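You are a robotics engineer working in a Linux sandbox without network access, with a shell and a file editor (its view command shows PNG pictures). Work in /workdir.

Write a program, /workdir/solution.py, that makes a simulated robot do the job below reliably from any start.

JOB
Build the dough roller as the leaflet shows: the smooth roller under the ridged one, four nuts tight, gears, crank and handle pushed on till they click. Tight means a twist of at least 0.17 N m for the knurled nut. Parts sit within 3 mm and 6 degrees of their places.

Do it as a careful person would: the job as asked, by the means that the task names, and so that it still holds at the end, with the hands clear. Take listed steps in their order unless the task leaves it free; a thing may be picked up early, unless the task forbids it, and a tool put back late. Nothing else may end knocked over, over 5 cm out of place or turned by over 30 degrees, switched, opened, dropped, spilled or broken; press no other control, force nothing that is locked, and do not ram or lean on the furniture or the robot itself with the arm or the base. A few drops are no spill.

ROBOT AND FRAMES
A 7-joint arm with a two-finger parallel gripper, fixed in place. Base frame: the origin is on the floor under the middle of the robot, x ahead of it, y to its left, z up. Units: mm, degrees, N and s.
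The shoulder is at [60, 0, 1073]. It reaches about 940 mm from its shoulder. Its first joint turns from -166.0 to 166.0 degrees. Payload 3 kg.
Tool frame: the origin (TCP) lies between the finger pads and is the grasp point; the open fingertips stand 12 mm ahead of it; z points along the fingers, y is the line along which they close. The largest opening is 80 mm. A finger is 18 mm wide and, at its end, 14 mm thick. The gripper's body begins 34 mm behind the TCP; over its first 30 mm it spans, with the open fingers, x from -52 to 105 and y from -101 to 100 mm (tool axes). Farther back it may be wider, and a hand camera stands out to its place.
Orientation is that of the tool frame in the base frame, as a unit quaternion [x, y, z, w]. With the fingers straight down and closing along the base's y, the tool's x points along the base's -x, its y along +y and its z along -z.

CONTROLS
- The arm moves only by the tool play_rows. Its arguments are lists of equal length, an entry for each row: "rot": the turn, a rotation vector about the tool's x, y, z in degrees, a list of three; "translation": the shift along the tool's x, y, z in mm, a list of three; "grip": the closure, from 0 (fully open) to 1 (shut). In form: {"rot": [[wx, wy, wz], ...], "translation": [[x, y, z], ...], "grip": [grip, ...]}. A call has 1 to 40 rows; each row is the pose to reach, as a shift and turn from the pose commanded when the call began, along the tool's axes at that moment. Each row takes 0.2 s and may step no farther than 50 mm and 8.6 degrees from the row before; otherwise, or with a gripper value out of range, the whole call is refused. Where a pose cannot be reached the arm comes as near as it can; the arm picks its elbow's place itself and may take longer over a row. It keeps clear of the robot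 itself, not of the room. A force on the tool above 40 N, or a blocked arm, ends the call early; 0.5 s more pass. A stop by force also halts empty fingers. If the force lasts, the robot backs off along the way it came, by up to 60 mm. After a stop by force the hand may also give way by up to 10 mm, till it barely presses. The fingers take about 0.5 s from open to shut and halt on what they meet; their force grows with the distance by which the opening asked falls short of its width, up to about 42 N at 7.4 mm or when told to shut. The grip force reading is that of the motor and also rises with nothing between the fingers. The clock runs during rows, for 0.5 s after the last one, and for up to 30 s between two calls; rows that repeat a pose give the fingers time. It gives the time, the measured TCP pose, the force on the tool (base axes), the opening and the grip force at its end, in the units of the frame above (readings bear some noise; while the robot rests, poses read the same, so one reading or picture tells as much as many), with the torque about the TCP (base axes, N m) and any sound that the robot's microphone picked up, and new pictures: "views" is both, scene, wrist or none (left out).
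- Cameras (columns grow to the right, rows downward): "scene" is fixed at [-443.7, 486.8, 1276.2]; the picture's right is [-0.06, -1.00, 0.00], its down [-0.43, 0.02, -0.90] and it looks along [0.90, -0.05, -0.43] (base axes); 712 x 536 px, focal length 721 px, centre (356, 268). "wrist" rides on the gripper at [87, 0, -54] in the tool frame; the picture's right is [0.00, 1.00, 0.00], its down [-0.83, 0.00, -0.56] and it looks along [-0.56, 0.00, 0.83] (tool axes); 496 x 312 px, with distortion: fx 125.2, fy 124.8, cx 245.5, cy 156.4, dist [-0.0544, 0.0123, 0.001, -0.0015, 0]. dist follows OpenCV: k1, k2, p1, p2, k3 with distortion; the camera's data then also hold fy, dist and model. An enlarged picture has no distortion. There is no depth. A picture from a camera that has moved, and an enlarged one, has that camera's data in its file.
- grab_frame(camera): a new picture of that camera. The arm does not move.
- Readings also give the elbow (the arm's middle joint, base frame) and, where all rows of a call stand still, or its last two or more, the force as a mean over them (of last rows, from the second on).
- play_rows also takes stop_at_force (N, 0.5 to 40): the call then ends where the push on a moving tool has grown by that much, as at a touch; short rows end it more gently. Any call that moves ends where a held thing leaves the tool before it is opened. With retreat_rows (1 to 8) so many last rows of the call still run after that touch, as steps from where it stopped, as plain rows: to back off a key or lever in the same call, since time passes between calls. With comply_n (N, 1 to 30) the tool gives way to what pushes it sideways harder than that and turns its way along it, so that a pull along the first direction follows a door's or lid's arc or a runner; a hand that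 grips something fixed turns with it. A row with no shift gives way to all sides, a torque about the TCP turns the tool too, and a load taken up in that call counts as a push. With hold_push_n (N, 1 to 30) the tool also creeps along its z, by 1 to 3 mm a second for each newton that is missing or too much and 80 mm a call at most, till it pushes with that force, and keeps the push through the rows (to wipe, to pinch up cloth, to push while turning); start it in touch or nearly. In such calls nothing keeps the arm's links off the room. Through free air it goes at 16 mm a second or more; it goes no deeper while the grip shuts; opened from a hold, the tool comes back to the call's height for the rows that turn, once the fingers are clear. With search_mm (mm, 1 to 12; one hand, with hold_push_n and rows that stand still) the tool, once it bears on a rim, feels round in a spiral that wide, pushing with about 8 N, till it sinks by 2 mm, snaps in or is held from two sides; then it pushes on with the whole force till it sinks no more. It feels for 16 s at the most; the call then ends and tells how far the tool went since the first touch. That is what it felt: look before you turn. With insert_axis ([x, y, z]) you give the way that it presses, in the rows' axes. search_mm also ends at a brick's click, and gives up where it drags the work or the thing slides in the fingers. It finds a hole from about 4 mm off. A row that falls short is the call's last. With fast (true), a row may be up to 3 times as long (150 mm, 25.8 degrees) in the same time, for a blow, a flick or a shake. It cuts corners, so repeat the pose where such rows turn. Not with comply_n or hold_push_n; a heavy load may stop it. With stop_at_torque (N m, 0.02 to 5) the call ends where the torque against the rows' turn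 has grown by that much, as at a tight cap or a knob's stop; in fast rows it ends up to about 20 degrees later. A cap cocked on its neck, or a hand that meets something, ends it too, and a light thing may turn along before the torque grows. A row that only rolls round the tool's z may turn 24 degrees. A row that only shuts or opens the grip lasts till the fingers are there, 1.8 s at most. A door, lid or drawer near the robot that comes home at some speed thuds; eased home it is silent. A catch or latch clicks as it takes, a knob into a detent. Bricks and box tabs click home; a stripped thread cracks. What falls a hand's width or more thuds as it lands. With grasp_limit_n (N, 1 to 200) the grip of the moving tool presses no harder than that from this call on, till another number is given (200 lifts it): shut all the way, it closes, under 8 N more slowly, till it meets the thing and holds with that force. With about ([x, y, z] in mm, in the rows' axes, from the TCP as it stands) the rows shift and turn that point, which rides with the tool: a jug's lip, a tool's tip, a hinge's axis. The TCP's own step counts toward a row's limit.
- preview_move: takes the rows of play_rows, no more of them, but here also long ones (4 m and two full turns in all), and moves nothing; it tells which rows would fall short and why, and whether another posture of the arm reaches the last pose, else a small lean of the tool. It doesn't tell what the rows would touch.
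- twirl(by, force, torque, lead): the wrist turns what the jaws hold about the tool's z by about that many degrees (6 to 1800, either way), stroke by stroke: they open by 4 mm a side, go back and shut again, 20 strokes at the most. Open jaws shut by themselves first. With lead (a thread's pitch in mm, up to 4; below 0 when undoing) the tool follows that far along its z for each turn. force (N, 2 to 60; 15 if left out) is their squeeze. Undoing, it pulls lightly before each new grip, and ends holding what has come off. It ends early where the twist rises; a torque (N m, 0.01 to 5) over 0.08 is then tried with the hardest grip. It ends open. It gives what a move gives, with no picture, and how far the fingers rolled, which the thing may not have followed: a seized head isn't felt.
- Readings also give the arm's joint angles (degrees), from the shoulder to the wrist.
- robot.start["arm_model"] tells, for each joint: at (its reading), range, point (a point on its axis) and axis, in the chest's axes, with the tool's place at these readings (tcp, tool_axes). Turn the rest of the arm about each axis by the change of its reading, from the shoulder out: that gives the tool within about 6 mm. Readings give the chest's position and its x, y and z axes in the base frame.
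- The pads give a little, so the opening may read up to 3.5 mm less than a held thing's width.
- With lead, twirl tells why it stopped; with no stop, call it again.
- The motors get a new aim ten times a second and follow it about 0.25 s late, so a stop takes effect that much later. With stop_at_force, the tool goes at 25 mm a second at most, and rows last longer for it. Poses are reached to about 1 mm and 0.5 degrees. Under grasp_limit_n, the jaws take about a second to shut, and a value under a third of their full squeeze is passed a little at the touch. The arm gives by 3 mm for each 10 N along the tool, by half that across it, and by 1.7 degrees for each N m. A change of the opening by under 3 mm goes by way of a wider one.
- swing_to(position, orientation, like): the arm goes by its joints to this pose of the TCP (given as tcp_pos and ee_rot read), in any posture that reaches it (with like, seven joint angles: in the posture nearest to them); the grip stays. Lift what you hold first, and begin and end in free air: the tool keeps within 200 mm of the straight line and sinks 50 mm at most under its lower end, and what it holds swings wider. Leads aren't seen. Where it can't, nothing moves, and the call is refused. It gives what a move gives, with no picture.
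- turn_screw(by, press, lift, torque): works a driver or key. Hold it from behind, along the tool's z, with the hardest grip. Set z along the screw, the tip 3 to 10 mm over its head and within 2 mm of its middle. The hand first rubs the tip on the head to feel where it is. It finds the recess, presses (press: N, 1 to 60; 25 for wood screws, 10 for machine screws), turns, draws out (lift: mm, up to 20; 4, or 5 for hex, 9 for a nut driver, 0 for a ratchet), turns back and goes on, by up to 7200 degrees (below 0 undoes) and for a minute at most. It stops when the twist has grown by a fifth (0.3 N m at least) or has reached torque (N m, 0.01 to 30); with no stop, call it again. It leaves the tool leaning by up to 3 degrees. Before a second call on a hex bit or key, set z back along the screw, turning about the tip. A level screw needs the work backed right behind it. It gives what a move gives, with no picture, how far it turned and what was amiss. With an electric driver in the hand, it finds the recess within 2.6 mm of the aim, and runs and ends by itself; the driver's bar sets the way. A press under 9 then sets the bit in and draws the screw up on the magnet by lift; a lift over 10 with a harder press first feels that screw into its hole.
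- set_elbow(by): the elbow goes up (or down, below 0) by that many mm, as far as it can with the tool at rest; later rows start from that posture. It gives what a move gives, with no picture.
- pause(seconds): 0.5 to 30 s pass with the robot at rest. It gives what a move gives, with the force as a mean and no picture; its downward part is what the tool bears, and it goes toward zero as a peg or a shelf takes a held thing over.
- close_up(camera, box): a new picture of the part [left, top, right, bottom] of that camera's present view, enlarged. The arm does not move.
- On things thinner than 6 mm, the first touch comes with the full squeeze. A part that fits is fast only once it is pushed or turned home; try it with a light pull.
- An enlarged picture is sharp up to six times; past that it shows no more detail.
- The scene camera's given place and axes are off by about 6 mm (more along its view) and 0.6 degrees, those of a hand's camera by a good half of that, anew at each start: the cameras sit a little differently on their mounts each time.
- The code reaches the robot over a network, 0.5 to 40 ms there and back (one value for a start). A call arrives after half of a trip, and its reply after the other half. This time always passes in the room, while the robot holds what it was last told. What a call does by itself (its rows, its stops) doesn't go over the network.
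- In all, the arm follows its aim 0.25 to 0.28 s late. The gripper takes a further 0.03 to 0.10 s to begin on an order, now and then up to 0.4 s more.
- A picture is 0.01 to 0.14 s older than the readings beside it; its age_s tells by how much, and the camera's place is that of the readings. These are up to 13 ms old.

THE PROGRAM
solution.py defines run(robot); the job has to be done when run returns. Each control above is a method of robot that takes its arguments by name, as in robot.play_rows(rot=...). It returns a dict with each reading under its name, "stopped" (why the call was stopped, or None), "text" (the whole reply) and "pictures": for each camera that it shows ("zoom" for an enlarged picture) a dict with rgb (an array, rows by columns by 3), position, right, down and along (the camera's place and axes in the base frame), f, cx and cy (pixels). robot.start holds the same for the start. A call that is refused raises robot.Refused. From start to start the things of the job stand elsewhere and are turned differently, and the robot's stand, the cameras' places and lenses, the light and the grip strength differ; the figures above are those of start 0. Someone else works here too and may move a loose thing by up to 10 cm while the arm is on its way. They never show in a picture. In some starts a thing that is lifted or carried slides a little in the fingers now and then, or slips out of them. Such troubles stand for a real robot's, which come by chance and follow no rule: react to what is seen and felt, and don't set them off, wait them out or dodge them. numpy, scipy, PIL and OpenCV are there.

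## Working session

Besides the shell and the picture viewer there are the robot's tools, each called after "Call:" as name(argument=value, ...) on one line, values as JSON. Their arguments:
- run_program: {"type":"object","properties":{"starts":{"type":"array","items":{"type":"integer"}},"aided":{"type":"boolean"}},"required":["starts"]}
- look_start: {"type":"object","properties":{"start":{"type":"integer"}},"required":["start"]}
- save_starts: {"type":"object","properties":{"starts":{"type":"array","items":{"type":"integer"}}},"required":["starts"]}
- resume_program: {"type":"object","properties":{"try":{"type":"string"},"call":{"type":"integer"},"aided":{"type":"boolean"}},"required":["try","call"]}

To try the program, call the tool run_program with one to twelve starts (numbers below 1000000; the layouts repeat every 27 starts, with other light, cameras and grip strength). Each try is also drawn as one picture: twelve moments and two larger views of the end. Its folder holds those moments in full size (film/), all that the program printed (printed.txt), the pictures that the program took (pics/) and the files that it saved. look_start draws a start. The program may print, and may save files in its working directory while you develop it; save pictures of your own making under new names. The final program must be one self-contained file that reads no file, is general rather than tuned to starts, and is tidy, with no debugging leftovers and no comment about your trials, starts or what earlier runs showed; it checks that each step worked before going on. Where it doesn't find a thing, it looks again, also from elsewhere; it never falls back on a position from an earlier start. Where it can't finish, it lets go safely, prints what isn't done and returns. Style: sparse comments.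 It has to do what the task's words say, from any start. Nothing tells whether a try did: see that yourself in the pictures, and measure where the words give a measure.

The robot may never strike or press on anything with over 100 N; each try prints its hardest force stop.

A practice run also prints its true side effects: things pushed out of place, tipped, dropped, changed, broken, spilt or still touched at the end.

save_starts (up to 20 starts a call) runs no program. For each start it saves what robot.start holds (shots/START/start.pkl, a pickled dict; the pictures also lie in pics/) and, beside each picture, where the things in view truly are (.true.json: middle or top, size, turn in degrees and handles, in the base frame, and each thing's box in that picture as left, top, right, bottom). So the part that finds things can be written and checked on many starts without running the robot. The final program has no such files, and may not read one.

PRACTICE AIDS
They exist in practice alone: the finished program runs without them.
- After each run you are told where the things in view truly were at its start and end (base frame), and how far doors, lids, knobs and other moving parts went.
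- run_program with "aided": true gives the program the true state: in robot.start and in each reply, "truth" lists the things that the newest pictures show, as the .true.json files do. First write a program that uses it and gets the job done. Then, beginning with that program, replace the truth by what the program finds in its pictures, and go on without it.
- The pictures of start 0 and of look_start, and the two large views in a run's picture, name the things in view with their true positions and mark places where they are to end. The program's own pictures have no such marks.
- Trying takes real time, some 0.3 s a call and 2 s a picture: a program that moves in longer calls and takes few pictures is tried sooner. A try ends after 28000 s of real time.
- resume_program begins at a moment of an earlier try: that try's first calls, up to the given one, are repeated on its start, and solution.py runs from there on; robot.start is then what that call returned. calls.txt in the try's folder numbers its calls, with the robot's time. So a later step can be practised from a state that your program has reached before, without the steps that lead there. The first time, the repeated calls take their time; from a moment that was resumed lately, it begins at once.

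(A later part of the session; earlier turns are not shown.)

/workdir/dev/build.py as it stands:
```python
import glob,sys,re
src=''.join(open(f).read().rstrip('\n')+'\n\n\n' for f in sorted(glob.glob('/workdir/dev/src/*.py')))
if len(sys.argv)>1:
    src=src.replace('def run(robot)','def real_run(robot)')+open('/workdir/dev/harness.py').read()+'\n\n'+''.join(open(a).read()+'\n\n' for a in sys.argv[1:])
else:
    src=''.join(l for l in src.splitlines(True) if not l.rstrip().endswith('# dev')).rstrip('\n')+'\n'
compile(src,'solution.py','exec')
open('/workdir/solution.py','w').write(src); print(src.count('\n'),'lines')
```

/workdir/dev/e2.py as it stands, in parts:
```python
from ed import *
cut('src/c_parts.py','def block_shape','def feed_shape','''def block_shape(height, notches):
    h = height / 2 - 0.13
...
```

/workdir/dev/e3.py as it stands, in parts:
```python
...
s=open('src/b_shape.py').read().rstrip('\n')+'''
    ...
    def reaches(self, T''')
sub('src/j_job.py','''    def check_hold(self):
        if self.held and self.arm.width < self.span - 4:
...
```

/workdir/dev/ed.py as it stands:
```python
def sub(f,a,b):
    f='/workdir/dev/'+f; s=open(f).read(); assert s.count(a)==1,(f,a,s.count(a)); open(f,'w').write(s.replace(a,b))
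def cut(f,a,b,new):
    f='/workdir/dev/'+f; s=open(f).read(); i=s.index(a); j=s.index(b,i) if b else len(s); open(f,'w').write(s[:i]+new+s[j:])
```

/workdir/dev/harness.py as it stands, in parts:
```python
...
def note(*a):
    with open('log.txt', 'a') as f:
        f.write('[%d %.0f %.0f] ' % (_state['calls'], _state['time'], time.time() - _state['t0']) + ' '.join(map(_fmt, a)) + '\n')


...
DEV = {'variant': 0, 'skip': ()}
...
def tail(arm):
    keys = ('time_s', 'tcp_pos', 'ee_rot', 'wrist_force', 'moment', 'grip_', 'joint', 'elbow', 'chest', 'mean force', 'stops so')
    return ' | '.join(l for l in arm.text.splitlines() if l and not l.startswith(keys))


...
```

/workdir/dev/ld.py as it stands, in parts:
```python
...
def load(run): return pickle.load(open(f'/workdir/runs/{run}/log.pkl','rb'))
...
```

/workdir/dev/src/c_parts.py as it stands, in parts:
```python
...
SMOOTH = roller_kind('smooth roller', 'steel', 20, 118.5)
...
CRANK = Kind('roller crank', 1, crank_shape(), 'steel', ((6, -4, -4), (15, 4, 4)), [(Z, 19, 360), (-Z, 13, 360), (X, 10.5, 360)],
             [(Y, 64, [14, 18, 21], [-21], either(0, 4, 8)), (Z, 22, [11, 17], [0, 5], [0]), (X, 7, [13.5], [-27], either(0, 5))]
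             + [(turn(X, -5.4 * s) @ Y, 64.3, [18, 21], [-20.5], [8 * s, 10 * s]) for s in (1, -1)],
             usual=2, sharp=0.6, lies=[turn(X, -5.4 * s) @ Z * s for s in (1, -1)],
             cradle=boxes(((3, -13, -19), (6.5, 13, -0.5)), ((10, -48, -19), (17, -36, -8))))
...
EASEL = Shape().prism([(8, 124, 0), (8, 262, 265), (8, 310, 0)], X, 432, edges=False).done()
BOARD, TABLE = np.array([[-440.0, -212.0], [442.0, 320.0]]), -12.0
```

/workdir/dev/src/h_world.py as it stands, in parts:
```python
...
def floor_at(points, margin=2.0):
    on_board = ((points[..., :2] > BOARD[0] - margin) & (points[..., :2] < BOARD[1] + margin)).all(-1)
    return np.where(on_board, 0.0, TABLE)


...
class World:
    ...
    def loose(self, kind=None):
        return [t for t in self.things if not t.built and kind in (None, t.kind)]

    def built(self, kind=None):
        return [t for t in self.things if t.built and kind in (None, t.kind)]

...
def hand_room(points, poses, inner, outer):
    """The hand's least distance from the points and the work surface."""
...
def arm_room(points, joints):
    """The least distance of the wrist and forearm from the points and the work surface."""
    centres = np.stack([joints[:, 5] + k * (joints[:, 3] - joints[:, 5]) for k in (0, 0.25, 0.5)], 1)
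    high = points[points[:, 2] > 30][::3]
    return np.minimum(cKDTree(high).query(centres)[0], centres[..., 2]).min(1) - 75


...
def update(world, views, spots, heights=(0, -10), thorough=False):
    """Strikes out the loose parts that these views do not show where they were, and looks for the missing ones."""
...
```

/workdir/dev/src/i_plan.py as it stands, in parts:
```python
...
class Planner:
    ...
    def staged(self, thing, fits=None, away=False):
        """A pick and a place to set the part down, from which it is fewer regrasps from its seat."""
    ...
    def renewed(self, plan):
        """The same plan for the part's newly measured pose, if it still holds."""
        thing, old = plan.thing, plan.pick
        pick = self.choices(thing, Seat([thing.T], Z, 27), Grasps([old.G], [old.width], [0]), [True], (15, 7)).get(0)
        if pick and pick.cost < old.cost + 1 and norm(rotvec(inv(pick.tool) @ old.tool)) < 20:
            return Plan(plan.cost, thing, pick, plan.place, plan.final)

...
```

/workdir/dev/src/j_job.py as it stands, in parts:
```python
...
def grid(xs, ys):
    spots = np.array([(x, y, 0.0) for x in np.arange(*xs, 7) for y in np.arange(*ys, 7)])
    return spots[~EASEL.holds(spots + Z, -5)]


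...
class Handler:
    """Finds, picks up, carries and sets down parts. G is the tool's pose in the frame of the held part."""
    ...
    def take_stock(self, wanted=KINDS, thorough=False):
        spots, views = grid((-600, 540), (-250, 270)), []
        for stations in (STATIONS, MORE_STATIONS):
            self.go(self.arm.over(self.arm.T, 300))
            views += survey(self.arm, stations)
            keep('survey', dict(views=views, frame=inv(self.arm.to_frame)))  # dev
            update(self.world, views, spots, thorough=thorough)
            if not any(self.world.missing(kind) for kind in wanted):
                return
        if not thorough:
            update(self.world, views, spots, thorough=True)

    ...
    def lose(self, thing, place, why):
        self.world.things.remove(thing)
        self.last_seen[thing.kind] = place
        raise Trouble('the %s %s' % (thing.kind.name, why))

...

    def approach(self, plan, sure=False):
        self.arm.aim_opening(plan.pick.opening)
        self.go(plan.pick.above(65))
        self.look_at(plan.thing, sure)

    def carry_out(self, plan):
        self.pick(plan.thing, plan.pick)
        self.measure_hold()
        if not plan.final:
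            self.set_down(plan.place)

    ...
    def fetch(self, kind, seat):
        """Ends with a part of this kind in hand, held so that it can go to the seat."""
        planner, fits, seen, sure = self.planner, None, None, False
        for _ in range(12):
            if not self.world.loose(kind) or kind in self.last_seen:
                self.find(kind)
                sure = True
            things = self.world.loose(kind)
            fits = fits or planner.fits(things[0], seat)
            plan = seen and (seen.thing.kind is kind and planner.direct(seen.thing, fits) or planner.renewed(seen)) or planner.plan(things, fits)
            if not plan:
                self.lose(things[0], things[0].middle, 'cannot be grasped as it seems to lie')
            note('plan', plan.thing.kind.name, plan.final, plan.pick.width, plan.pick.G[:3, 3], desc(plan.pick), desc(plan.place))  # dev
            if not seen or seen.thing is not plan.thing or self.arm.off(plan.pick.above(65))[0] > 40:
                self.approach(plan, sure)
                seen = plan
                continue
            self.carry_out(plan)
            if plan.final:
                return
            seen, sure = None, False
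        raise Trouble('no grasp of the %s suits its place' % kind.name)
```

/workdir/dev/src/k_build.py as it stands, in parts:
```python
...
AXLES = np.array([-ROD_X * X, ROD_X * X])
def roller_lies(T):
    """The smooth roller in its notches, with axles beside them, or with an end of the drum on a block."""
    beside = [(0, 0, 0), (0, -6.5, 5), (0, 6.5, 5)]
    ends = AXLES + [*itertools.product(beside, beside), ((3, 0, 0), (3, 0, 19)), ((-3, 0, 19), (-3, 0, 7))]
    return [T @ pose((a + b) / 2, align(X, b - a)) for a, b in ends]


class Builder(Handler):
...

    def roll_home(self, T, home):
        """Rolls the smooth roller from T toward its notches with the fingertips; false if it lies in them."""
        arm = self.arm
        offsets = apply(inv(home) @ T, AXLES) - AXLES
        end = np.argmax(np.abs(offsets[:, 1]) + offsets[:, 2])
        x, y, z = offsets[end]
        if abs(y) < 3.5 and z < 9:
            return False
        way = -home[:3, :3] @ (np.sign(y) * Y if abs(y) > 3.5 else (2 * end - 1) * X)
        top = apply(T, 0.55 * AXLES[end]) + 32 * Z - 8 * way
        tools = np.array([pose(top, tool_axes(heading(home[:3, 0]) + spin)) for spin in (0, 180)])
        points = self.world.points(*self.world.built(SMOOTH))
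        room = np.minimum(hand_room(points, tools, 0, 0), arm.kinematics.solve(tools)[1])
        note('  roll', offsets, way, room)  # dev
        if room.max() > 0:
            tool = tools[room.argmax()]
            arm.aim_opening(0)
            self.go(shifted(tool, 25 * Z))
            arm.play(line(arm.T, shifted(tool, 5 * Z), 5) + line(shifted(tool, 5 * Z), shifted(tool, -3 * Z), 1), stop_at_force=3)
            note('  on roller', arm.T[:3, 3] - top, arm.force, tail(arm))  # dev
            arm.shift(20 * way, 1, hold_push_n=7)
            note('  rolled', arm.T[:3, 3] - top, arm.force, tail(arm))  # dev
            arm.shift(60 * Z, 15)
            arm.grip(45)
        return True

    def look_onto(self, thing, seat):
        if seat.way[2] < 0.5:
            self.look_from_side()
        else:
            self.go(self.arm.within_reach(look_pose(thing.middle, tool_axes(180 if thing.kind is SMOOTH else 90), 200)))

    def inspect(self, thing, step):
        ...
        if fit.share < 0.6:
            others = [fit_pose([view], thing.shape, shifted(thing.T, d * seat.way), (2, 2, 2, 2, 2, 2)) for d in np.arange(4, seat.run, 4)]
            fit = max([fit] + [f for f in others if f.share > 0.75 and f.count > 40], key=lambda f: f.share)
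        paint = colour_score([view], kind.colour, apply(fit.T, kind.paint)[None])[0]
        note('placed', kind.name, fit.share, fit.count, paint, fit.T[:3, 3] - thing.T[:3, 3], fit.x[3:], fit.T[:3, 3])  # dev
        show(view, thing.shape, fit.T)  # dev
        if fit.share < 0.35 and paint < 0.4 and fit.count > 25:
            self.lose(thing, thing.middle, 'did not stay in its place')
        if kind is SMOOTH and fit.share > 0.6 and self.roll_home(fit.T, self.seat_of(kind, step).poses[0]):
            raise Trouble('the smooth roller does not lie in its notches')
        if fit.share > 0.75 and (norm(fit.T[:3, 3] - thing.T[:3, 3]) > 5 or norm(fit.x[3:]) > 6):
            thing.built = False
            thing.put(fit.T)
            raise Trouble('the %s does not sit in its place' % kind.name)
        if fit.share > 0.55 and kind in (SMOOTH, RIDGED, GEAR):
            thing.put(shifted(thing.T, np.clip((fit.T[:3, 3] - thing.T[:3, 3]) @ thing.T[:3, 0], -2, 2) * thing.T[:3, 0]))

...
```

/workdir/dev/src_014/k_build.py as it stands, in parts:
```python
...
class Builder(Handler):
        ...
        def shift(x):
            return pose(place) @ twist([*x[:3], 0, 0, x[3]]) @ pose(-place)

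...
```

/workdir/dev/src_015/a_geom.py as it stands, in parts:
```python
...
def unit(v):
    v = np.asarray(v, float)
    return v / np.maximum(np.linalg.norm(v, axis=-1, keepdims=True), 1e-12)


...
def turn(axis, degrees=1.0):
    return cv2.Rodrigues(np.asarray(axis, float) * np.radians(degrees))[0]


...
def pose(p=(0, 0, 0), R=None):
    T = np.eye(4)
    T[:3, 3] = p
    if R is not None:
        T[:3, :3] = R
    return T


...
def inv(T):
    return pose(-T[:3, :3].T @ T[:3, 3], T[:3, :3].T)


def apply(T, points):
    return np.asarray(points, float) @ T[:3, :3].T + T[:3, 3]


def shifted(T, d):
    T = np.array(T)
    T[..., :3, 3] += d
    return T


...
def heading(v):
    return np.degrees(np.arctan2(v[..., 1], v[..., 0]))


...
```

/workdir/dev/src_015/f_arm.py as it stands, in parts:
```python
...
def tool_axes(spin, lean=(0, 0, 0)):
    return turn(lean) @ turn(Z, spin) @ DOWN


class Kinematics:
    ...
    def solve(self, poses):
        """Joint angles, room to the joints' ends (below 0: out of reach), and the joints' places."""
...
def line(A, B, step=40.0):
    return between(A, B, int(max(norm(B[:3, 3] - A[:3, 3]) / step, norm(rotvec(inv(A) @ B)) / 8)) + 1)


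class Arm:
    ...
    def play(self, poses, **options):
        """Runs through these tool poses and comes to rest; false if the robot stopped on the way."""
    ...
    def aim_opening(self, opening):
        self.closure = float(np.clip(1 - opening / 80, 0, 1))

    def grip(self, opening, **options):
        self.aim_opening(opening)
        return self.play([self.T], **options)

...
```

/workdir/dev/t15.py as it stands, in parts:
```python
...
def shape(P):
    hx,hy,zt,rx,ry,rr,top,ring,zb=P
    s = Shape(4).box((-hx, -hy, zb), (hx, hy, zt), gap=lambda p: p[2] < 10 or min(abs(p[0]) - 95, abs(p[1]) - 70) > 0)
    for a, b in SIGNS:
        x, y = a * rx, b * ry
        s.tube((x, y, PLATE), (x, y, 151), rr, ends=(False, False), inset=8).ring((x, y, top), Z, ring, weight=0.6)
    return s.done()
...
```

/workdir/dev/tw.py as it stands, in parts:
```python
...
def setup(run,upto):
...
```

```bash
cd /workdir/dev; python - <<'E'
import sys; sys.path.insert(0,'/workdir/dev')
from ed import *
J='src/j_job.py'; K='src/k_build.py'
sub(J,"    def approach(",'''    def stroke(self, thing, spot, way):
        """Presses the shut fingertips on this spot of a part and draws them along, if the hand has room for it."""
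        arm, points = self.arm, self.world.points(thing)
        for lean, spin in itertools.product((0, 20), (90, -90, 0, 180)):
            R = tool_axes(heading(way) + spin, lean * np.cross(Z, unit(way)))
            tool = pose(spot - 9 * unit(way) - 12 * R[:, 2] + lean / 5 * Z, R)
            path = np.array([tool, shifted(tool, way), shifted(tool, 40 * Z)])
            _, slack, joints = arm.kinematics.solve(path)
            if hand_room(points, path, 0, 0).min() > 1.5 and slack.min() > 2 and arm_room(points, joints).min() > 0:
                note('  stroke', thing.kind.name, spot, way, lean, spin)  # dev
                arm.aim_opening(0)
                self.go(shifted(tool, 25 * Z))
                arm.play(line(arm.T, shifted(tool, 6 * Z), 5) + line(shifted(tool, 6 * Z), shifted(tool, -3 * Z), 1), stop_at_force=3)
                note('  on it', arm.T[:3, 3] - tool[:3, 3], arm.force, tail(arm))  # dev
                arm.shift(way, 2, hold_push_n=7, insert_axis=(-Z @ R).tolist())
                note('  stroked', arm.T[:3, 3] - tool[:3, 3], arm.force, tail(arm))  # dev
                arm.shift(60 * Z, 15)
                arm.grip(45)
                return

    def pull_clear(self, thing):
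        """Draws a part that the fingers cannot get round into the open."""
        skin, others = apply(thing.T, thing.shape.skin), cKDTree(self.world.points(thing))
        side = 1 if floor_at(thing.middle) == 0 else -1

        def room(d):
            moved = (skin + d)[:, :2]
            inside = np.minimum(moved - BOARD[0], BOARD[1] - moved).min(1)
            within = np.minimum(moved - TABLE_TOP[0], TABLE_TOP[1] - moved).min()
            return min(others.query(skin + d)[0].min(), (side * inside).min() + 15, within, 45)

        way = max((40 * turn(Z, a) @ X for a in range(0, 360, 30)), key=lambda d: room(d / 4) + room(d / 2) + room(d))
        self.stroke(thing, skin[skin[:, 2] > skin[:, 2].max() - 1.5].mean(0), way)

    def approach(''')
sub(J,"""            if not plan:
                self.lose(""","""            if not plan:
                if sure:
                    self.pull_clear(things[0])
                self.lose(""")
sub(J,"grid((-600, 540), (-250, 270))","grid((TABLE_TOP[0, 0], TABLE_TOP[1, 0]), (TABLE_TOP[0, 1], 270))")
sub('src/c_parts.py',"BOARD, TABLE = np.array([[-440.0, -212.0], [442.0, 320.0]]), -12.0","BOARD, TABLE = np.array([[-440.0, -212.0], [442.0, 320.0]]), -12.0\nTABLE_TOP = np.array([[-600.0, -250.0], [540.0, 340.0]])")
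cut(K,"    def roll_home(","    def look_onto(",'''    def roll_home(self, roller, T, home):
        """Rolls the smooth roller from T toward its notches; false if it lies in them."""
        offsets = apply(inv(home) @ T, AXLES) - AXLES
        end = np.argmax(np.abs(offsets[:, 1]) + offsets[:, 2])
        _, y, z = offsets[end]
        if abs(y) < 3.5 and z < 9:
            return False
        outward = np.sign(y) * Y if abs(y) > 3.5 else unit(AXLES[end])
        self.stroke(roller, apply(T, 0.55 * AXLES[end]) + 20 * Z, -18 * home[:3, :3] @ outward)
        return True

''')
sub(K,"self.roll_home(fit.T, self","self.roll_home(thing, fit.T, self")
E
cat > x_run.py <<'E'
CONFIG = {4: dict(spoil=(0, 6, 0, 0), probe=[-1, 1]), 10: dict(spoil=(0, -6, 0, 0), probe=[-1], lay={'gear': X}),
          11: dict(spoil=(4, 0, 0, 0), lay={'cap block': None}), 12: dict(spoil=(-4, 0, 0, 0), lay={'gear': X, 'knurled nut': None}),
          13: dict(spoil=(0, -3, 0, -2.5), lay={'roller crank': CRANK.lies[1]}), 15: dict(lay={'gear': X, 'crank handle': -X})}


def configure(start):
    DEV.update(CONFIG.get(start, {}))
    fetch = Handler.fetch

    def laid(self, kind, seat):
        todo, planner = DEV.get('lay', {}), self.planner
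        if kind.name in todo and len(self.world.loose(kind)) == 1:
            up, thing = todo.pop(kind.name), self.world.loose(kind)[0]
            if up is None:
                self.pull_clear(thing)
                self.lose(thing, thing.middle, 'was PULLED')
            places = planner.resting_places
            planner.resting_places = lambda *a, **k: [g for g in places(*a, **k) if g[0][2, :3] @ up > 0.99]
            plan = planner.staged(thing, None, away=True)
            del planner.resting_places
            note('LAY', kind.name, bool(plan))
            if plan:
                self.approach(plan)
                self.carry_out(planner.renewed(plan) or plan)
        return fetch(self, kind, seat)
    Handler.fetch = laid
E
cat > t22.py <<'E'
from tw import *
class B(Builder):
    def __init__(s,arm,w,P): s.arm,s.world,s.planner,s.held=arm,w,P,None
    def go(s,T): raise KeyError
for run in ('014_start8','008_start14','014_start0','008_start2'):
    arm,w,P=setup(run,5); b=B(arm,w,P); r=w.built(SMOOTH)[0]; print(run)
    for T in roller_lies(r.T)[1:]:
        try: print('no room',b.roll_home(r,T,r.T))
        except KeyError: pass
E
python t22.py | cut -c1-120 | awk '{printf "%s;", $0; if (NR%2==0) print ""}' | sed 's/ stroke smooth roller//g; s/  */ /g' | head -30; cat /workdir/shots/0/pics/*scene.true.json | python -c "
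import json,sys
for t in json.load(sys.stdin)['things']:
    if 'table' in t['name'] or 'board' in t['name'] or 'bench' in t['name']: print(t)"
```

```text
014_start8; [41.19 -5.03 94.87] [ 0. 18. 0.] 0 90;
 [41.19 5.03 94.87] [ 0. -18. 0.] 0 -90; [-41.19 -5.03 94.87] [ 0. 18. 0.] 0 -90;
 [-41.25 -6.5 96. ] [ 0. 18. 0.] 0 -90; [-41.1 -3.56 96. ] [ 0. 18. 0.] 0 -90;
 [-41.19 5.03 94.87] [ 0. -18. 0.] 0 90; [-41.1 3.56 96. ] [ 0. -18. 0.] 0 90;
 [-41.25 6.5 96. ] [ 0. -18. 0.] 0 90; [ 43.92 0. 105.68] [-18. 0. 0.] 0 90;
 [-44.12 0. 107.29] [18. 0. 0.] 0 90;008_start14;
 [41.19 -5.03 94.87] [ 0. 18. 0.] 0 90; [41.19 5.03 94.87] [ 0. -18. 0.] 0 -90;
 [-41.19 -5.03 94.87] [ 0. 18. 0.] 0 -90; [-41.25 -6.5 96. ] [ 0. 18. 0.] 0 -90;
 [-41.1 -3.56 96. ] [ 0. 18. 0.] 0 -90; [-41.19 5.03 94.87] [ 0. -18. 0.] 0 90;
 [-41.1 3.56 96. ] [ 0. -18. 0.] 0 90; [-41.25 6.5 96. ] [ 0. -18. 0.] 0 90;
 [ 43.92 0. 105.68] [-18. 0. 0.] 0 90; [-44.12 0. 107.29] [18. 0. 0.] 0 90;
014_start0; [41.19 -5.03 94.87] [ 0. 18. 0.] 0 90;
 [41.19 5.03 94.87] [ 0. -18. 0.] 0 -90; [-41.19 -5.03 94.87] [ 0. 18. 0.] 0 -90;
 [-41.25 -6.5 96. ] [ 0. 18. 0.] 0 -90; [-41.1 -3.56 96. ] [ 0. 18. 0.] 0 -90;
 [-41.19 5.03 94.87] [ 0. -18. 0.] 0 90; [-41.1 3.56 96. ] [ 0. -18. 0.] 0 90;
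 [-41.25 6.5 96. ] [ 0. -18. 0.] 0 90; [ 43.92 0. 105.68] [-18. 0. 0.] 0 90;
 [-44.12 0. 107.29] [18. 0. 0.] 0 90;008_start2;
 [41.19 -5.03 94.87] [ 0. 18. 0.] 0 90; [41.19 5.03 94.87] [ 0. -18. 0.] 0 -90;
 [-41.19 -5.03 94.87] [ 0. 18. 0.] 0 -90; [-41.25 -6.5 96. ] [ 0. 18. 0.] 0 -90;
 [-41.1 -3.56 96. ] [ 0. 18. 0.] 0 -90; [-41.19 5.03 94.87] [ 0. -18. 0.] 0 90;
 [-41.1 3.56 96. ] [ 0. -18. 0.] 0 90; [-41.25 6.5 96. ] [ 0. -18. 0.] 0 90;
 [ 43.92 0. 105.68] [-18. 0. 0.] 0 90; [-44.12 0. 107.29] [18. 0. 0.] 0 90;
```

```bash
cd /workdir/dev; (python mock.py 008_start14 | tail -4 | cut -c1-150) & (python mock.py 014_start3 | tail -4 | cut -c1-150); wait; python build.py x_run.py
```

```text
[297 581] plan knurled nut False 24.00 [ 5.  0. 11.] c0.9 tilt15 lean(-0.3 +0.0) spin-0 z6 op39 sh0 | c0.9 tilt15 lean(-0.1 -0.2) spin75 z18 op39 sh0 
[328 666] SLOW 11.70
[350 711] SLOW 10.60
008_start14 calls 417 time 824 real 104 built 19
[34 76] plan outlet ramp False 44.00 [-45.   0.  -3.] c1.9 tilt30 lean(-0.1 +0.5) spin-79 z22 op59 sh0 | c2.1 tilt30 lean(+0.4 +0.4) spin-135 z22 op59
[344 716] SLOW 10.90
[365 764] SLOW 10.35
014_start3 calls 432 time 870 real 113 built 19
2420 lines
```

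Call:
run_program(starts=[4,10,11,12,13,15,16,7])

```text
start 4: the program ran to its end; ended at 1345 s after 415 calls; force stops 0; side effects: none; picture: runs/016_start4/film.png
truly, at the start (base frame, mm): feed block middle [496.0, 637.0, 790.0], turned 103.0 degrees; outlet ramp middle [402.0, 722.0, 777.0], turned -44.0 degrees; tall block middle [121.0, 666.0, 767.0], turned 33.0 degrees; tall block middle [253.0, 460.0, 779.0], turned 36.0 degrees; middle block middle [155.0, 586.0, 773.0], turned -15.0 degrees; middle block middle [316.0, 769.0, 773.0], turned -47.0 degrees; cap block middle [204.0, 667.0, 764.0], turned -90.0 degrees; cap block middle [493.0, 277.0, 764.0], turned 45.0 degrees; smooth roller middle [423.0, 288.0, 774.0], turned -135.0 degrees; ridged roller middle [590.0, 121.0, 774.0], turned -135.0 degrees; guard plate middle [316.0, 585.0, 772.0], turned -45.0 degrees; gear middle [693.0, 162.0, 772.0], turned -135.0 degrees; gear middle [746.0, 215.0, 772.0], turned -135.0 degrees; roller crank middle [784.0, 137.0, 771.0], turned -135.0 degrees; crank handle middle [733.0, 70.0, 767.0], turned -135.0 degrees; knurled nut middle [535.0, 106.0, 759.0], turned -120.0 degrees
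truly, at the end (base frame, mm): feed block middle [573.0, 431.0, 806.0], turned 135.0 degrees; outlet ramp middle [505.0, 364.0, 793.0], turned -45.0 degrees; tall block middle [591.0, 344.0, 795.0], turned 135.0 degrees; tall block middle [485.0, 451.0, 795.0], turned -45.0 degrees; middle block middle [485.0, 450.0, 844.0], turned -45.0 degrees; middle block middle [592.0, 344.0, 844.0], turned -45.0 degrees; cap block middle [486.0, 450.0, 877.0], turned -45.0 degrees; cap block middle [592.0, 345.0, 877.0], turned 135.0 degrees; smooth roller middle [550.0, 386.0, 823.0], turned -135.0 degrees; ridged roller middle [544.0, 391.0, 865.0], turned -135.0 degrees; guard plate middle [538.0, 398.0, 902.0], turned -45.0 degrees; gear middle [693.0, 161.0, 772.0], turned -135.0 degrees; gear middle [746.0, 214.0, 772.0], turned -135.0 degrees; roller crank middle [784.0, 137.0, 771.0], turned -135.0 degrees; crank handle middle [733.0, 70.0, 767.0], turned -135.0 degrees; knurled nut middle [466.0, 431.0, 900.0], turned -138.0 degrees
Stopped: the knurled nut cannot be grasped as it seems to lie. Not done: knurled nut, gear, gear, roller crank, crank handle.

start 10: the program ran to its end; ended at 1840 s after 565 calls; force stops 1, the hardest at 40 N; side effects: none; picture: runs/016_start10/film.png
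truly, at the start (base frame, mm): feed block middle [216.0, 484.0, 790.0], turned -47.0 degrees; outlet ramp middle [566.0, 530.0, 777.0], turned 132.0 degrees; tall block middle [319.0, 452.0, 779.0], turned 118.0 degrees; tall block middle [202.0, 605.0, 767.0], turned -62.0 degrees; middle block middle [415.0, 356.0, 773.0], turned 127.0 degrees; middle block middle [473.0, 405.0, 773.0], turned 47.0 degrees; cap block middle [382.0, 396.0, 764.0], turned 168.0 degrees; cap block middle [486.0, 300.0, 764.0], turned -143.0 degrees; smooth roller middle [494.0, 217.0, 774.0], turned -135.0 degrees; ridged roller middle [661.0, 50.0, 774.0], turned -135.0 degrees; guard plate middle [387.0, 514.0, 772.0], turned -45.0 degrees; gear middle [764.0, 91.0, 772.0], turned -135.0 degrees; gear middle [817.0, 144.0, 772.0], turned -135.0 degrees; roller crank middle [855.0, 66.0, 771.0], turned -135.0 degrees; crank handle middle [804.0, -1.0, 767.0], turned -135.0 degrees; knurled nut middle [742.0, 265.0, 759.0], turned 72.0 degrees
truly, at the end (base frame, mm): feed block middle [643.0, 361.0, 806.0], turned -44.0 degrees; outlet ramp middle [575.0, 293.0, 793.0], turned -45.0 degrees; tall block middle [663.0, 273.0, 795.0], turned -45.0 degrees; tall block middle [556.0, 379.0, 795.0], turned -45.0 degrees; middle block middle [557.0, 379.0, 844.0], turned 134.0 degrees; middle block middle [663.0, 274.0, 844.0], turned 135.0 degrees; cap block middle [662.0, 274.0, 877.0], turned 135.0 degrees; cap block middle [556.0, 380.0, 877.0], turned 135.0 degrees; smooth roller middle [621.0, 316.0, 823.0], turned -135.0 degrees; ridged roller middle [614.0, 322.0, 865.0], turned -135.0 degrees; guard plate middle [609.0, 327.0, 902.0], turned -45.0 degrees; roller crank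 middle [856.0, 62.0, 768.0], turned -133.0 degrees; crank handle middle [804.0, -1.0, 767.0], turned -135.0 degrees; knurled nut middle [644.0, 254.0, 900.0], turned -81.0 degrees; knurled nut middle [576.0, 399.0, 900.0], turned -156.0 degrees; knurled nut middle [537.0, 361.0, 900.0], turned 127.0 degrees
Stopped: the roller crank is not where it was. Not done: roller crank, crank handle.

start 11: the program ran to its end; ended at 2702 s after 467 calls; force stops 0; side effects: none; picture: runs/016_start11/film.png
truly, at the start (base frame, mm): feed block middle [183.0, 768.0, 787.0], turned 164.0 degrees; outlet ramp middle [371.0, 643.0, 777.0], turned 64.0 degrees; tall block middle [89.0, 671.0, 775.0], turned 63.0 degrees; tall block middle [320.0, 744.0, 779.0], turned 48.0 degrees; middle block middle [136.0, 506.0, 773.0], turned 145.0 degrees; middle block middle [225.0, 379.0, 773.0], turned 42.0 degrees; cap block middle [112.0, 576.0, 764.0], turned -149.0 degrees; cap block middle [341.0, 499.0, 764.0], turned -65.0 degrees; smooth roller middle [352.0, 287.0, 774.0], turned -135.0 degrees; ridged roller middle [520.0, 120.0, 774.0], turned -135.0 degrees; guard plate middle [245.0, 585.0, 772.0], turned -45.0 degrees; gear middle [622.0, 161.0, 772.0], turned -135.0 degrees; gear middle [675.0, 214.0, 772.0], turned -135.0 degrees; roller crank middle [713.0, 137.0, 771.0], turned -135.0 degrees; crank handle middle [662.0, 69.0, 767.0], turned -135.0 degrees; knurled nut middle [541.0, 275.0, 759.0], turned 57.0 degrees
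truly, at the end (base frame, mm): feed block middle [503.0, 431.0, 806.0], turned 135.0 degrees; outlet ramp middle [434.0, 364.0, 793.0], turned -45.0 degrees; tall block middle [521.0, 344.0, 795.0], turned 135.0 degrees; tall block middle [415.0, 451.0, 795.0], turned -45.0 degrees; middle block middle [415.0, 450.0, 844.0], turned 137.0 degrees; middle block middle [521.0, 344.0, 844.0], turned 135.0 degrees; cap block middle [414.0, 450.0, 877.0], turned 135.0 degrees; cap block middle [522.0, 344.0, 877.0], turned -45.0 degrees; smooth roller middle [479.0, 386.0, 823.0], turned -135.0 degrees; ridged roller middle [474.0, 391.0, 865.0], turned -135.0 degrees; guard plate middle [468.0, 397.0, 902.0], turned -45.0 degrees; gear middle [622.0, 161.0, 772.0], turned -135.0 degrees; gear middle [675.0, 214.0, 772.0], turned -135.0 degrees; roller crank middle [713.0, 137.0, 771.0], turned -135.0 degrees; crank handle middle [663.0, 69.0, 767.0], turned -135.0 degrees; knurled nut middle [396.0, 431.0, 900.0], turned 119.0 degrees
Stopped: a nut did not get tight. Not done: knurled nut, knurled nut, gear, gear, roller crank, crank handle.

start 12: the program ran to its end; ended at 156 s after 58 calls; force stops 0; side effects: none; picture: runs/016_start12/film.png
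truly, at the start (base frame, mm): feed block middle [386.0, 720.0, 790.0], turned -57.0 degrees; outlet ramp middle [578.0, 702.0, 777.0], turned 174.0 degrees; tall block middle [194.0, 659.0, 767.0], turned -135.0 degrees; tall block middle [287.0, 653.0, 779.0], turned 130.0 degrees; middle block middle [235.0, 535.0, 773.0], turned 12.0 degrees; middle block middle [236.0, 709.0, 761.0], turned 35.0 degrees; cap block middle [372.0, 396.0, 764.0], turned -94.0 degrees; cap block middle [443.0, 441.0, 764.0], turned 168.0 degrees; smooth roller middle [494.0, 287.0, 774.0], turned -135.0 degrees; ridged roller middle [661.0, 120.0, 774.0], turned -135.0 degrees; guard plate middle [387.0, 585.0, 772.0], turned -45.0 degrees; gear middle [764.0, 161.0, 772.0], turned -135.0 degrees; gear middle [817.0, 214.0, 772.0], turned -135.0 degrees; roller crank middle [855.0, 137.0, 771.0], turned -135.0 degrees; crank handle middle [804.0, 69.0, 767.0], turned -135.0 degrees; knurled nut middle [727.0, 245.0, 759.0], turned -55.0 degrees
truly, at the end (base frame, mm): feed block middle [386.0, 720.0, 790.0], turned -57.0 degrees; outlet ramp middle [578.0, 702.0, 777.0], turned 174.0 degrees; tall block middle [194.0, 659.0, 767.0], turned -135.0 degrees; tall block middle [287.0, 653.0, 779.0], turned 130.0 degrees; middle block middle [235.0, 535.0, 773.0], turned 12.0 degrees; middle block middle [236.0, 709.0, 761.0], turned 35.0 degrees; cap block middle [372.0, 396.0, 764.0], turned -94.0 degrees; cap block middle [443.0, 441.0, 764.0], turned 168.0 degrees; smooth roller middle [494.0, 287.0, 774.0], turned -135.0 degrees; ridged roller middle [661.0, 120.0, 774.0], turned -135.0 degrees; guard plate middle [387.0, 585.0, 772.0], turned -45.0 degrees; gear middle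 [764.0, 161.0, 772.0], turned -135.0 degrees; gear middle [817.0, 214.0, 772.0], turned -135.0 degrees; roller crank middle [855.0, 137.0, 771.0], turned -135.0 degrees; crank handle middle [804.0, 69.0, 767.0], turned -135.0 degrees; knurled nut middle [727.0, 245.0, 759.0], turned -55.0 degrees
Stopped: the outlet ramp cannot be grasped as it seems to lie. Not done: outlet ramp, feed block, tall block, tall block, smooth roller, middle block, middle block, ridged roller, cap block, cap block, guard plate, knurled nut, knurled nut, knurled nut, knurled nut, gear, gear, roller crank, crank handle.

start 13: the program ran to its end; ended at 1613 s after 532 calls; force stops 0; side effects: none; picture: runs/016_start13/film.png
truly, at the start (base frame, mm): feed block middle [333.0, 764.0, 790.0], turned 127.0 degrees; outlet ramp middle [503.0, 564.0, 777.0], turned 97.0 degrees; tall block middle [109.0, 523.0, 779.0], turned -44.0 degrees; tall block middle [167.0, 492.0, 779.0], turned -4.0 degrees; middle block middle [127.0, 634.0, 761.0], turned -31.0 degrees; middle block middle [254.0, 414.0, 773.0], turned 150.0 degrees; cap block middle [369.0, 566.0, 764.0], turned -120.0 degrees; cap block middle [571.0, 218.0, 764.0], turned -32.0 degrees; smooth roller middle [388.0, 252.0, 774.0], turned -135.0 degrees; ridged roller middle [555.0, 85.0, 774.0], turned -135.0 degrees; guard plate middle [281.0, 550.0, 772.0], turned -45.0 degrees; gear middle [658.0, 126.0, 772.0], turned -135.0 degrees; gear middle [711.0, 179.0, 772.0], turned -135.0 degrees; roller crank middle [748.0, 102.0, 771.0], turned -135.0 degrees; crank handle middle [698.0, 34.0, 767.0], turned -135.0 degrees; knurled nut middle [691.0, 314.0, 759.0], turned 37.0 degrees
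truly, at the end (base frame, mm): feed block middle [537.0, 395.0, 806.0], turned 135.0 degrees; outlet ramp middle [469.0, 329.0, 793.0], turned -45.0 degrees; tall block middle [451.0, 415.0, 795.0], turned -46.0 degrees; tall block middle [556.0, 310.0, 795.0], turned -45.0 degrees; middle block middle [556.0, 309.0, 844.0], turned -45.0 degrees; middle block middle [450.0, 415.0, 844.0], turned 135.0 degrees; cap block middle [450.0, 415.0, 877.0], turned -45.0 degrees; cap block middle [556.0, 308.0, 877.0], turned -45.0 degrees; smooth roller middle [514.0, 352.0, 823.0], turned -135.0 degrees; ridged roller middle [507.0, 357.0, 865.0], turned -135.0 degrees; guard plate middle [503.0, 362.0, 902.0], turned -45.0 degrees; gear middle [570.0, 296.0, 823.0], turned -135.0 degrees; gear middle [569.0, 296.0, 865.0], turned -135.0 degrees; roller crank middle [576.0, 262.0, 816.0], turned -135.0 degrees; crank handle middle [571.0, 233.0, 809.0], turned 45.0 degrees; knurled nut middle [469.0, 434.0, 900.0], turned -2.0 degrees

start 15: the program ran to its end; ended at 1888 s after 594 calls; force stops 2, the hardest at 40 N; side effects: none; picture: runs/016_start15/film.png
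truly, at the start (base frame, mm): feed block middle [231.0, 676.0, 786.0], turned 86.0 degrees; outlet ramp middle [450.0, 481.0, 777.0], turned -1.0 degrees; tall block middle [215.0, 404.0, 779.0], turned -41.0 degrees; tall block middle [153.0, 443.0, 779.0], turned -45.0 degrees; middle block middle [327.0, 333.0, 773.0], turned 42.0 degrees; middle block middle [257.0, 321.0, 773.0], turned 89.0 degrees; cap block middle [143.0, 618.0, 752.0], turned 38.0 degrees; cap block middle [91.0, 569.0, 752.0], turned -88.0 degrees; smooth roller middle [388.0, 181.0, 774.0], turned -135.0 degrees; ridged roller middle [555.0, 14.0, 774.0], turned -135.0 degrees; guard plate middle [281.0, 479.0, 772.0], turned -45.0 degrees; gear middle [658.0, 55.0, 772.0], turned -135.0 degrees; gear middle [711.0, 108.0, 772.0], turned -135.0 degrees; roller crank middle [748.0, 31.0, 771.0], turned -135.0 degrees; crank handle middle [698.0, -37.0, 767.0], turned -135.0 degrees; knurled nut middle [569.0, 67.0, 759.0], turned 51.0 degrees
truly, at the end (base frame, mm): feed block middle [537.0, 325.0, 806.0], turned 135.0 degrees; outlet ramp middle [470.0, 257.0, 793.0], turned -45.0 degrees; tall block middle [451.0, 344.0, 795.0], turned 134.0 degrees; tall block middle [556.0, 238.0, 795.0], turned 135.0 degrees; middle block middle [451.0, 344.0, 844.0], turned -45.0 degrees; middle block middle [557.0, 238.0, 844.0], turned 135.0 degrees; cap block middle [556.0, 238.0, 877.0], turned -44.0 degrees; cap block middle [451.0, 344.0, 877.0], turned -45.0 degrees; smooth roller middle [514.0, 280.0, 823.0], turned 45.0 degrees; ridged roller middle [508.0, 287.0, 865.0], turned -135.0 degrees; guard plate middle [503.0, 292.0, 902.0], turned -45.0 degrees; gear middle [569.0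, 225.0, 823.0], turned 45.0 degrees; gear middle [569.0, 225.0, 865.0], turned -135.0 degrees; roller crank middle [583.0, 198.0, 804.0], turned -135.0 degrees; crank handle middle [588.0, 179.0, 781.0], turned 45.0 degrees; knurled nut middle [537.0, 219.0, 900.0], turned 31.0 degrees

start 16: the program ran to its end; ended at 1502 s after 483 calls; force stops 0; side effects: none; picture: runs/016_start16/film.png
truly, at the start (base frame, mm): feed block middle [631.0, 100.0, 790.0], turned -9.0 degrees; outlet ramp middle [787.0, 165.0, 777.0], turned -126.0 degrees; tall block middle [538.0, 418.0, 767.0], turned -87.0 degrees; tall block middle [449.0, 438.0, 767.0], turned -158.0 degrees; middle block middle [657.0, 368.0, 773.0], turned 88.0 degrees; middle block middle [491.0, 313.0, 773.0], turned -144.0 degrees; cap block middle [472.0, 155.0, 764.0], turned -90.0 degrees; cap block middle [501.0, 106.0, 764.0], turned -107.0 degrees; smooth roller middle [452.0, -46.0, 774.0], turned 180.0 degrees; ridged roller middle [452.0, -282.0, 774.0], turned 180.0 degrees; guard plate middle [587.0, 240.0, 772.0], turned -90.0 degrees; gear middle [554.0, -326.0, 772.0], turned -180.0 degrees; gear middle [629.0, -326.0, 772.0], turned -180.0 degrees; roller crank middle [601.0, -407.0, 771.0], turned -180.0 degrees; crank handle middle [517.0, -420.0, 767.0], turned 180.0 degrees; knurled nut middle [646.0, -212.0, 759.0], turned 59.0 degrees
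truly, at the end (base frame, mm): feed block middle [660.0, -51.0, 806.0], turned -90.0 degrees; outlet ramp middle [563.0, -50.0, 793.0], turned -90.0 degrees; tall block middle [612.0, 24.0, 795.0], turned -90.0 degrees; tall block middle [612.0, -125.0, 795.0], turned 90.0 degrees; middle block middle [612.0, 25.0, 844.0], turned 90.0 degrees; middle block middle [611.0, -125.0, 844.0], turned -90.0 degrees; cap block middle [612.0, 24.0, 877.0], turned -90.0 degrees; cap block middle [611.0, -125.0, 877.0], turned -90.0 degrees; smooth roller middle [612.0, -65.0, 823.0], turned 180.0 degrees; ridged roller middle [611.0, -57.0, 865.0], turned 180.0 degrees; guard plate middle [611.0, -50.0, 902.0], turned -90.0 degrees; gear middle [612.0, -144.0, 823.0], turned 180.0 degrees; gear middle [611.0, -144.0, 865.0], turned 180.0 degrees; roller crank middle [597.0, -173.0, 807.0], turned 180.0 degrees; crank handle middle [581.0, -190.0, 789.0], turned 0.0 degrees; knurled nut middle [585.0, 25.0, 900.0], turned 46.0 degrees

start 7: the program ran to its end; ended at 466 s after 199 calls; force stops 0; side effects: none; picture: runs/016_start7/film.png
truly, at the start (base frame, mm): feed block middle [264.0, 733.0, 790.0], turned 158.0 degrees; outlet ramp middle [404.0, 599.0, 777.0], turned -166.0 degrees; tall block middle [182.0, 623.0, 779.0], turned -71.0 degrees; tall block middle [113.0, 512.0, 779.0], turned 110.0 degrees; middle block middle [23.0, 559.0, 761.0], turned -125.0 degrees; middle block middle [449.0, 514.0, 773.0], turned -6.0 degrees; cap block middle [240.0, 366.0, 764.0], turned 75.0 degrees; cap block middle [376.0, 450.0, 764.0], turned -28.0 degrees; smooth roller middle [388.0, 252.0, 774.0], turned -135.0 degrees; ridged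 roller middle [555.0, 85.0, 774.0], turned -135.0 degrees; guard plate middle [281.0, 549.0, 772.0], turned -45.0 degrees; gear middle [658.0, 126.0, 772.0], turned -135.0 degrees; gear middle [711.0, 179.0, 772.0], turned -135.0 degrees; roller crank middle [748.0, 101.0, 771.0], turned -135.0 degrees; crank handle middle [698.0, 34.0, 767.0], turned -135.0 degrees; knurled nut middle [647.0, 313.0, 759.0], turned 120.0 degrees
truly, at the end (base frame, mm): feed block middle [538.0, 396.0, 806.0], turned 135.0 degrees; outlet ramp middle [470.0, 329.0, 793.0], turned -45.0 degrees; tall block middle [556.0, 308.0, 795.0], turned 135.0 degrees; tall block middle [450.0, 415.0, 795.0], turned 135.0 degrees; middle block middle [23.0, 559.0, 761.0], turned -125.0 degrees; middle block middle [450.0, 414.0, 844.0], turned -45.0 degrees; cap block middle [240.0, 366.0, 764.0], turned 75.0 degrees; cap block middle [376.0, 450.0, 764.0], turned -28.0 degrees; smooth roller middle [514.0, 350.0, 823.0], turned -135.0 degrees; ridged roller middle [555.0, 85.0, 774.0], turned -135.0 degrees; guard plate middle [281.0, 549.0, 772.0], turned -45.0 degrees; gear middle [658.0, 126.0, 772.0], turned -135.0 degrees; gear middle [711.0, 179.0, 772.0], turned -135.0 degrees; roller crank middle [749.0, 101.0, 771.0], turned -135.0 degrees; crank handle middle [698.0, 34.0, 767.0], turned -135.0 degrees; knurled nut middle [565.0, 182.0, 759.0], turned 158.0 degrees
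Stopped: the middle block cannot be grasped as it seems to lie. Not done: middle block, ridged roller, cap block, cap block, guard plate, knurled nut, knurled nut, knurled nut, knurled nut, gear, gear, roller crank, crank handle.
```

```bash
cd /workdir/dev; echo == 12; W=150 ./L 016_start12 | sed -n '4,200p' | grep -vE "^\S+ \S+ \S+ go|found (knur|gear|cap|tall|midd|crank|roller|guard|ridged|smooth)|twin" | head -30; echo == 7; W=170 ./L 016_start7 | awk '/STEP middle/{f=1} f' | grep -vE "^\S+ \S+ \S+ go" | tail -40
```

```text
== 12
[19 32 32] mount [0.07 -0.06 -0.01 -0. -0.01 -0.03 0.02 -1.14 0.28 -0.08 -0.01 0.01] 0.94 0.49 5
[19 32 32] frame [609.46 396.59 752.29] [-0.01 -0.01]
[36 46 67] found feed block 1.52 [-386.81 69.43 38.05] [0. -0. 1.]
[36 46 256] found outlet ramp 1.41 [-238.83 193.05 25.] [0. -0. 1.]
[36 46 296] STEP outlet ramp
[36 46 317] TROUBLE the outlet ramp cannot be grasped as it seems to lie
[39 78 357] found outlet ramp 1.22 [-231.75 176.56 26.84] [0. 1. -0.05]
[39 78 360] TROUBLE the outlet ramp cannot be grasped as it seems to lie
[42 89 384] found outlet ramp 1.16 [-238.88 193.79 24.98] [0. -0. 1.]
[42 89 386] TROUBLE the outlet ramp cannot be grasped as it seems to lie
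[45 99 406] found outlet ramp 1.18 [-238.63 193.43 24.97] [0. -0. 1.]
[45 99 408] TROUBLE the outlet ramp cannot be grasped as it seems to lie
[48 112 429] found outlet ramp 1.22 [-231.85 177.46 26.21] [0.03 1. -0.07]
[48 112 431] TROUBLE the outlet ramp cannot be grasped as it seems to lie
[51 124 455] found outlet ramp 1.22 [-233.14 179.88 20.96] [0.03 0.99 -0.15]
[51 124 456] TROUBLE the outlet ramp cannot be grasped as it seems to lie
[54 134 470] found outlet ramp 1.24 [-234.5 181.07 18.82] [0.02 0.99 -0.16]
[54 134 470] TROUBLE the outlet ramp cannot be grasped as it seems to lie
[57 144 493] found outlet ramp 1.23 [-232.38 177.05 25.26] [0.02 0.99 -0.1]
[57 144 494] TROUBLE the outlet ramp cannot be grasped as it seems to lie
== 7
[155 306 734] STEP middle block
[155 306 737] plan middle block True 74.00 [5. 0. 18.] c1.1 tilt45 lean(+0.5 +0.5) spin-140 z39 op80 sh0 | c1.1 tilt45 lean(+0.7 -0.0) spin180 z110 op80 sh0 |
[158 316 745] look middle block 0.99 0.91 moved [-1.05 -0.27 -0.17] [-0.05 -0.01 -0.08]
[158 316 745] plan middle block True 74.00 [5. 0. 18.] c1.0 tilt45 lean(+0.5 +0.4) spin-141 z39 op80 sh0 | c1.1 tilt45 lean(+0.7 -0.0) spin180 z110 op80 sh0 |
[161 322 749] at grasp [0.43 0.2 -0.55] [0.04 0.19 0.19] None
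[162 323 753] gripped 73.90 74.00 [0.16 -0.3 0.36]
[164 325 757] hold middle block 0.99 [-0.1 0.18 0.33 0.14 -0.33 0.04] [0.33 0.1 0.24 0.41 2.17 0.64]
[164 325 757] fit c1.2 tilt45 lean(+0.7 +0.0) spin-180 z110 op80 sh0 |
[167 330 763] hold middle block 0.99 [0.08 0.08 0.01 0.04 -0.13 0.09] [0.31 0.09 0.23 0.4 2.1 0.63]
[168 330 764] base now 0.83 233 [-0.92 0.42 0.05 -0.28] [0.27 0.25 0.38 0.24]
[170 333 767] before [0.7 0.03 86.87] 0.13 None
[171 335 770] at [-0.38 0.65 69.87] 0.13 [-0.14 -0.42 1.] TOUCH
[172 336 772] remedy 1 [-0.17 0.58 68.57] [0.49 -0.78 -0.7]
[173 359 847] at [0.51 -1.13 -0.33] 0.50 [-0.62 -0.74 4.48] the tool went since the first touch: [-0.6, -1.5, 0.0]
[174 361 851] released 79.90 [-0.34 0.2 0.] 
[176 363 854] base now 0.91 377 [-0.59 -0.39 -0.05 -0.12] [0.13 0.13 0.33 0.14]
[177 363 856] placed middle block 0.93 86 0.77 [-0.37 -0.55 0.27] [0.07 0.09 0.04] [-75.37 -0.55 92.27]
[177 363 856] STEP middle block
[177 363 862] TROUBLE the middle block cannot be grasped as it seems to lie
[180 372 871] found middle block 0.99 [193.66 -161.68 7.9] [1. 0. 0.]
[180 372 891] TROUBLE the middle block cannot be grasped as it seems to lie
[183 390 901] found middle block 0.99 [265.91 -160.27 7.9] [1. -0. -0.]
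[183 390 917] TROUBLE the middle block cannot be grasped as it seems to lie
[186 406 928] found middle block 0.95 [245.07 -161.61 7.92] [1. -0. -0.]
[186 406 943] TROUBLE the middle block cannot be grasped as it seems to lie
[189 422 953] found middle block 0.92 [226.92 -161.42 7.91] [1. -0. -0.]
[189 422 958] TROUBLE the middle block cannot be grasped as it seems to lie
[192 429 964] found middle block 0.98 [193.77 -161.61 7.9] [1. -0. -0.]
[192 429 978] TROUBLE the middle block cannot be grasped as it seems to lie
[195 444 990] found middle block 0.94 [236.07 -161.13 7.91] [1. -0. -0.]
[195 444 994] TROUBLE the middle block cannot be grasped as it seems to lie
[198 451 1001] found middle block 1.00 [193.24 -161.61 7.89] [1. 0. -0.]
[198 451 1013] TROUBLE the middle block cannot be grasped as it seems to lie
```

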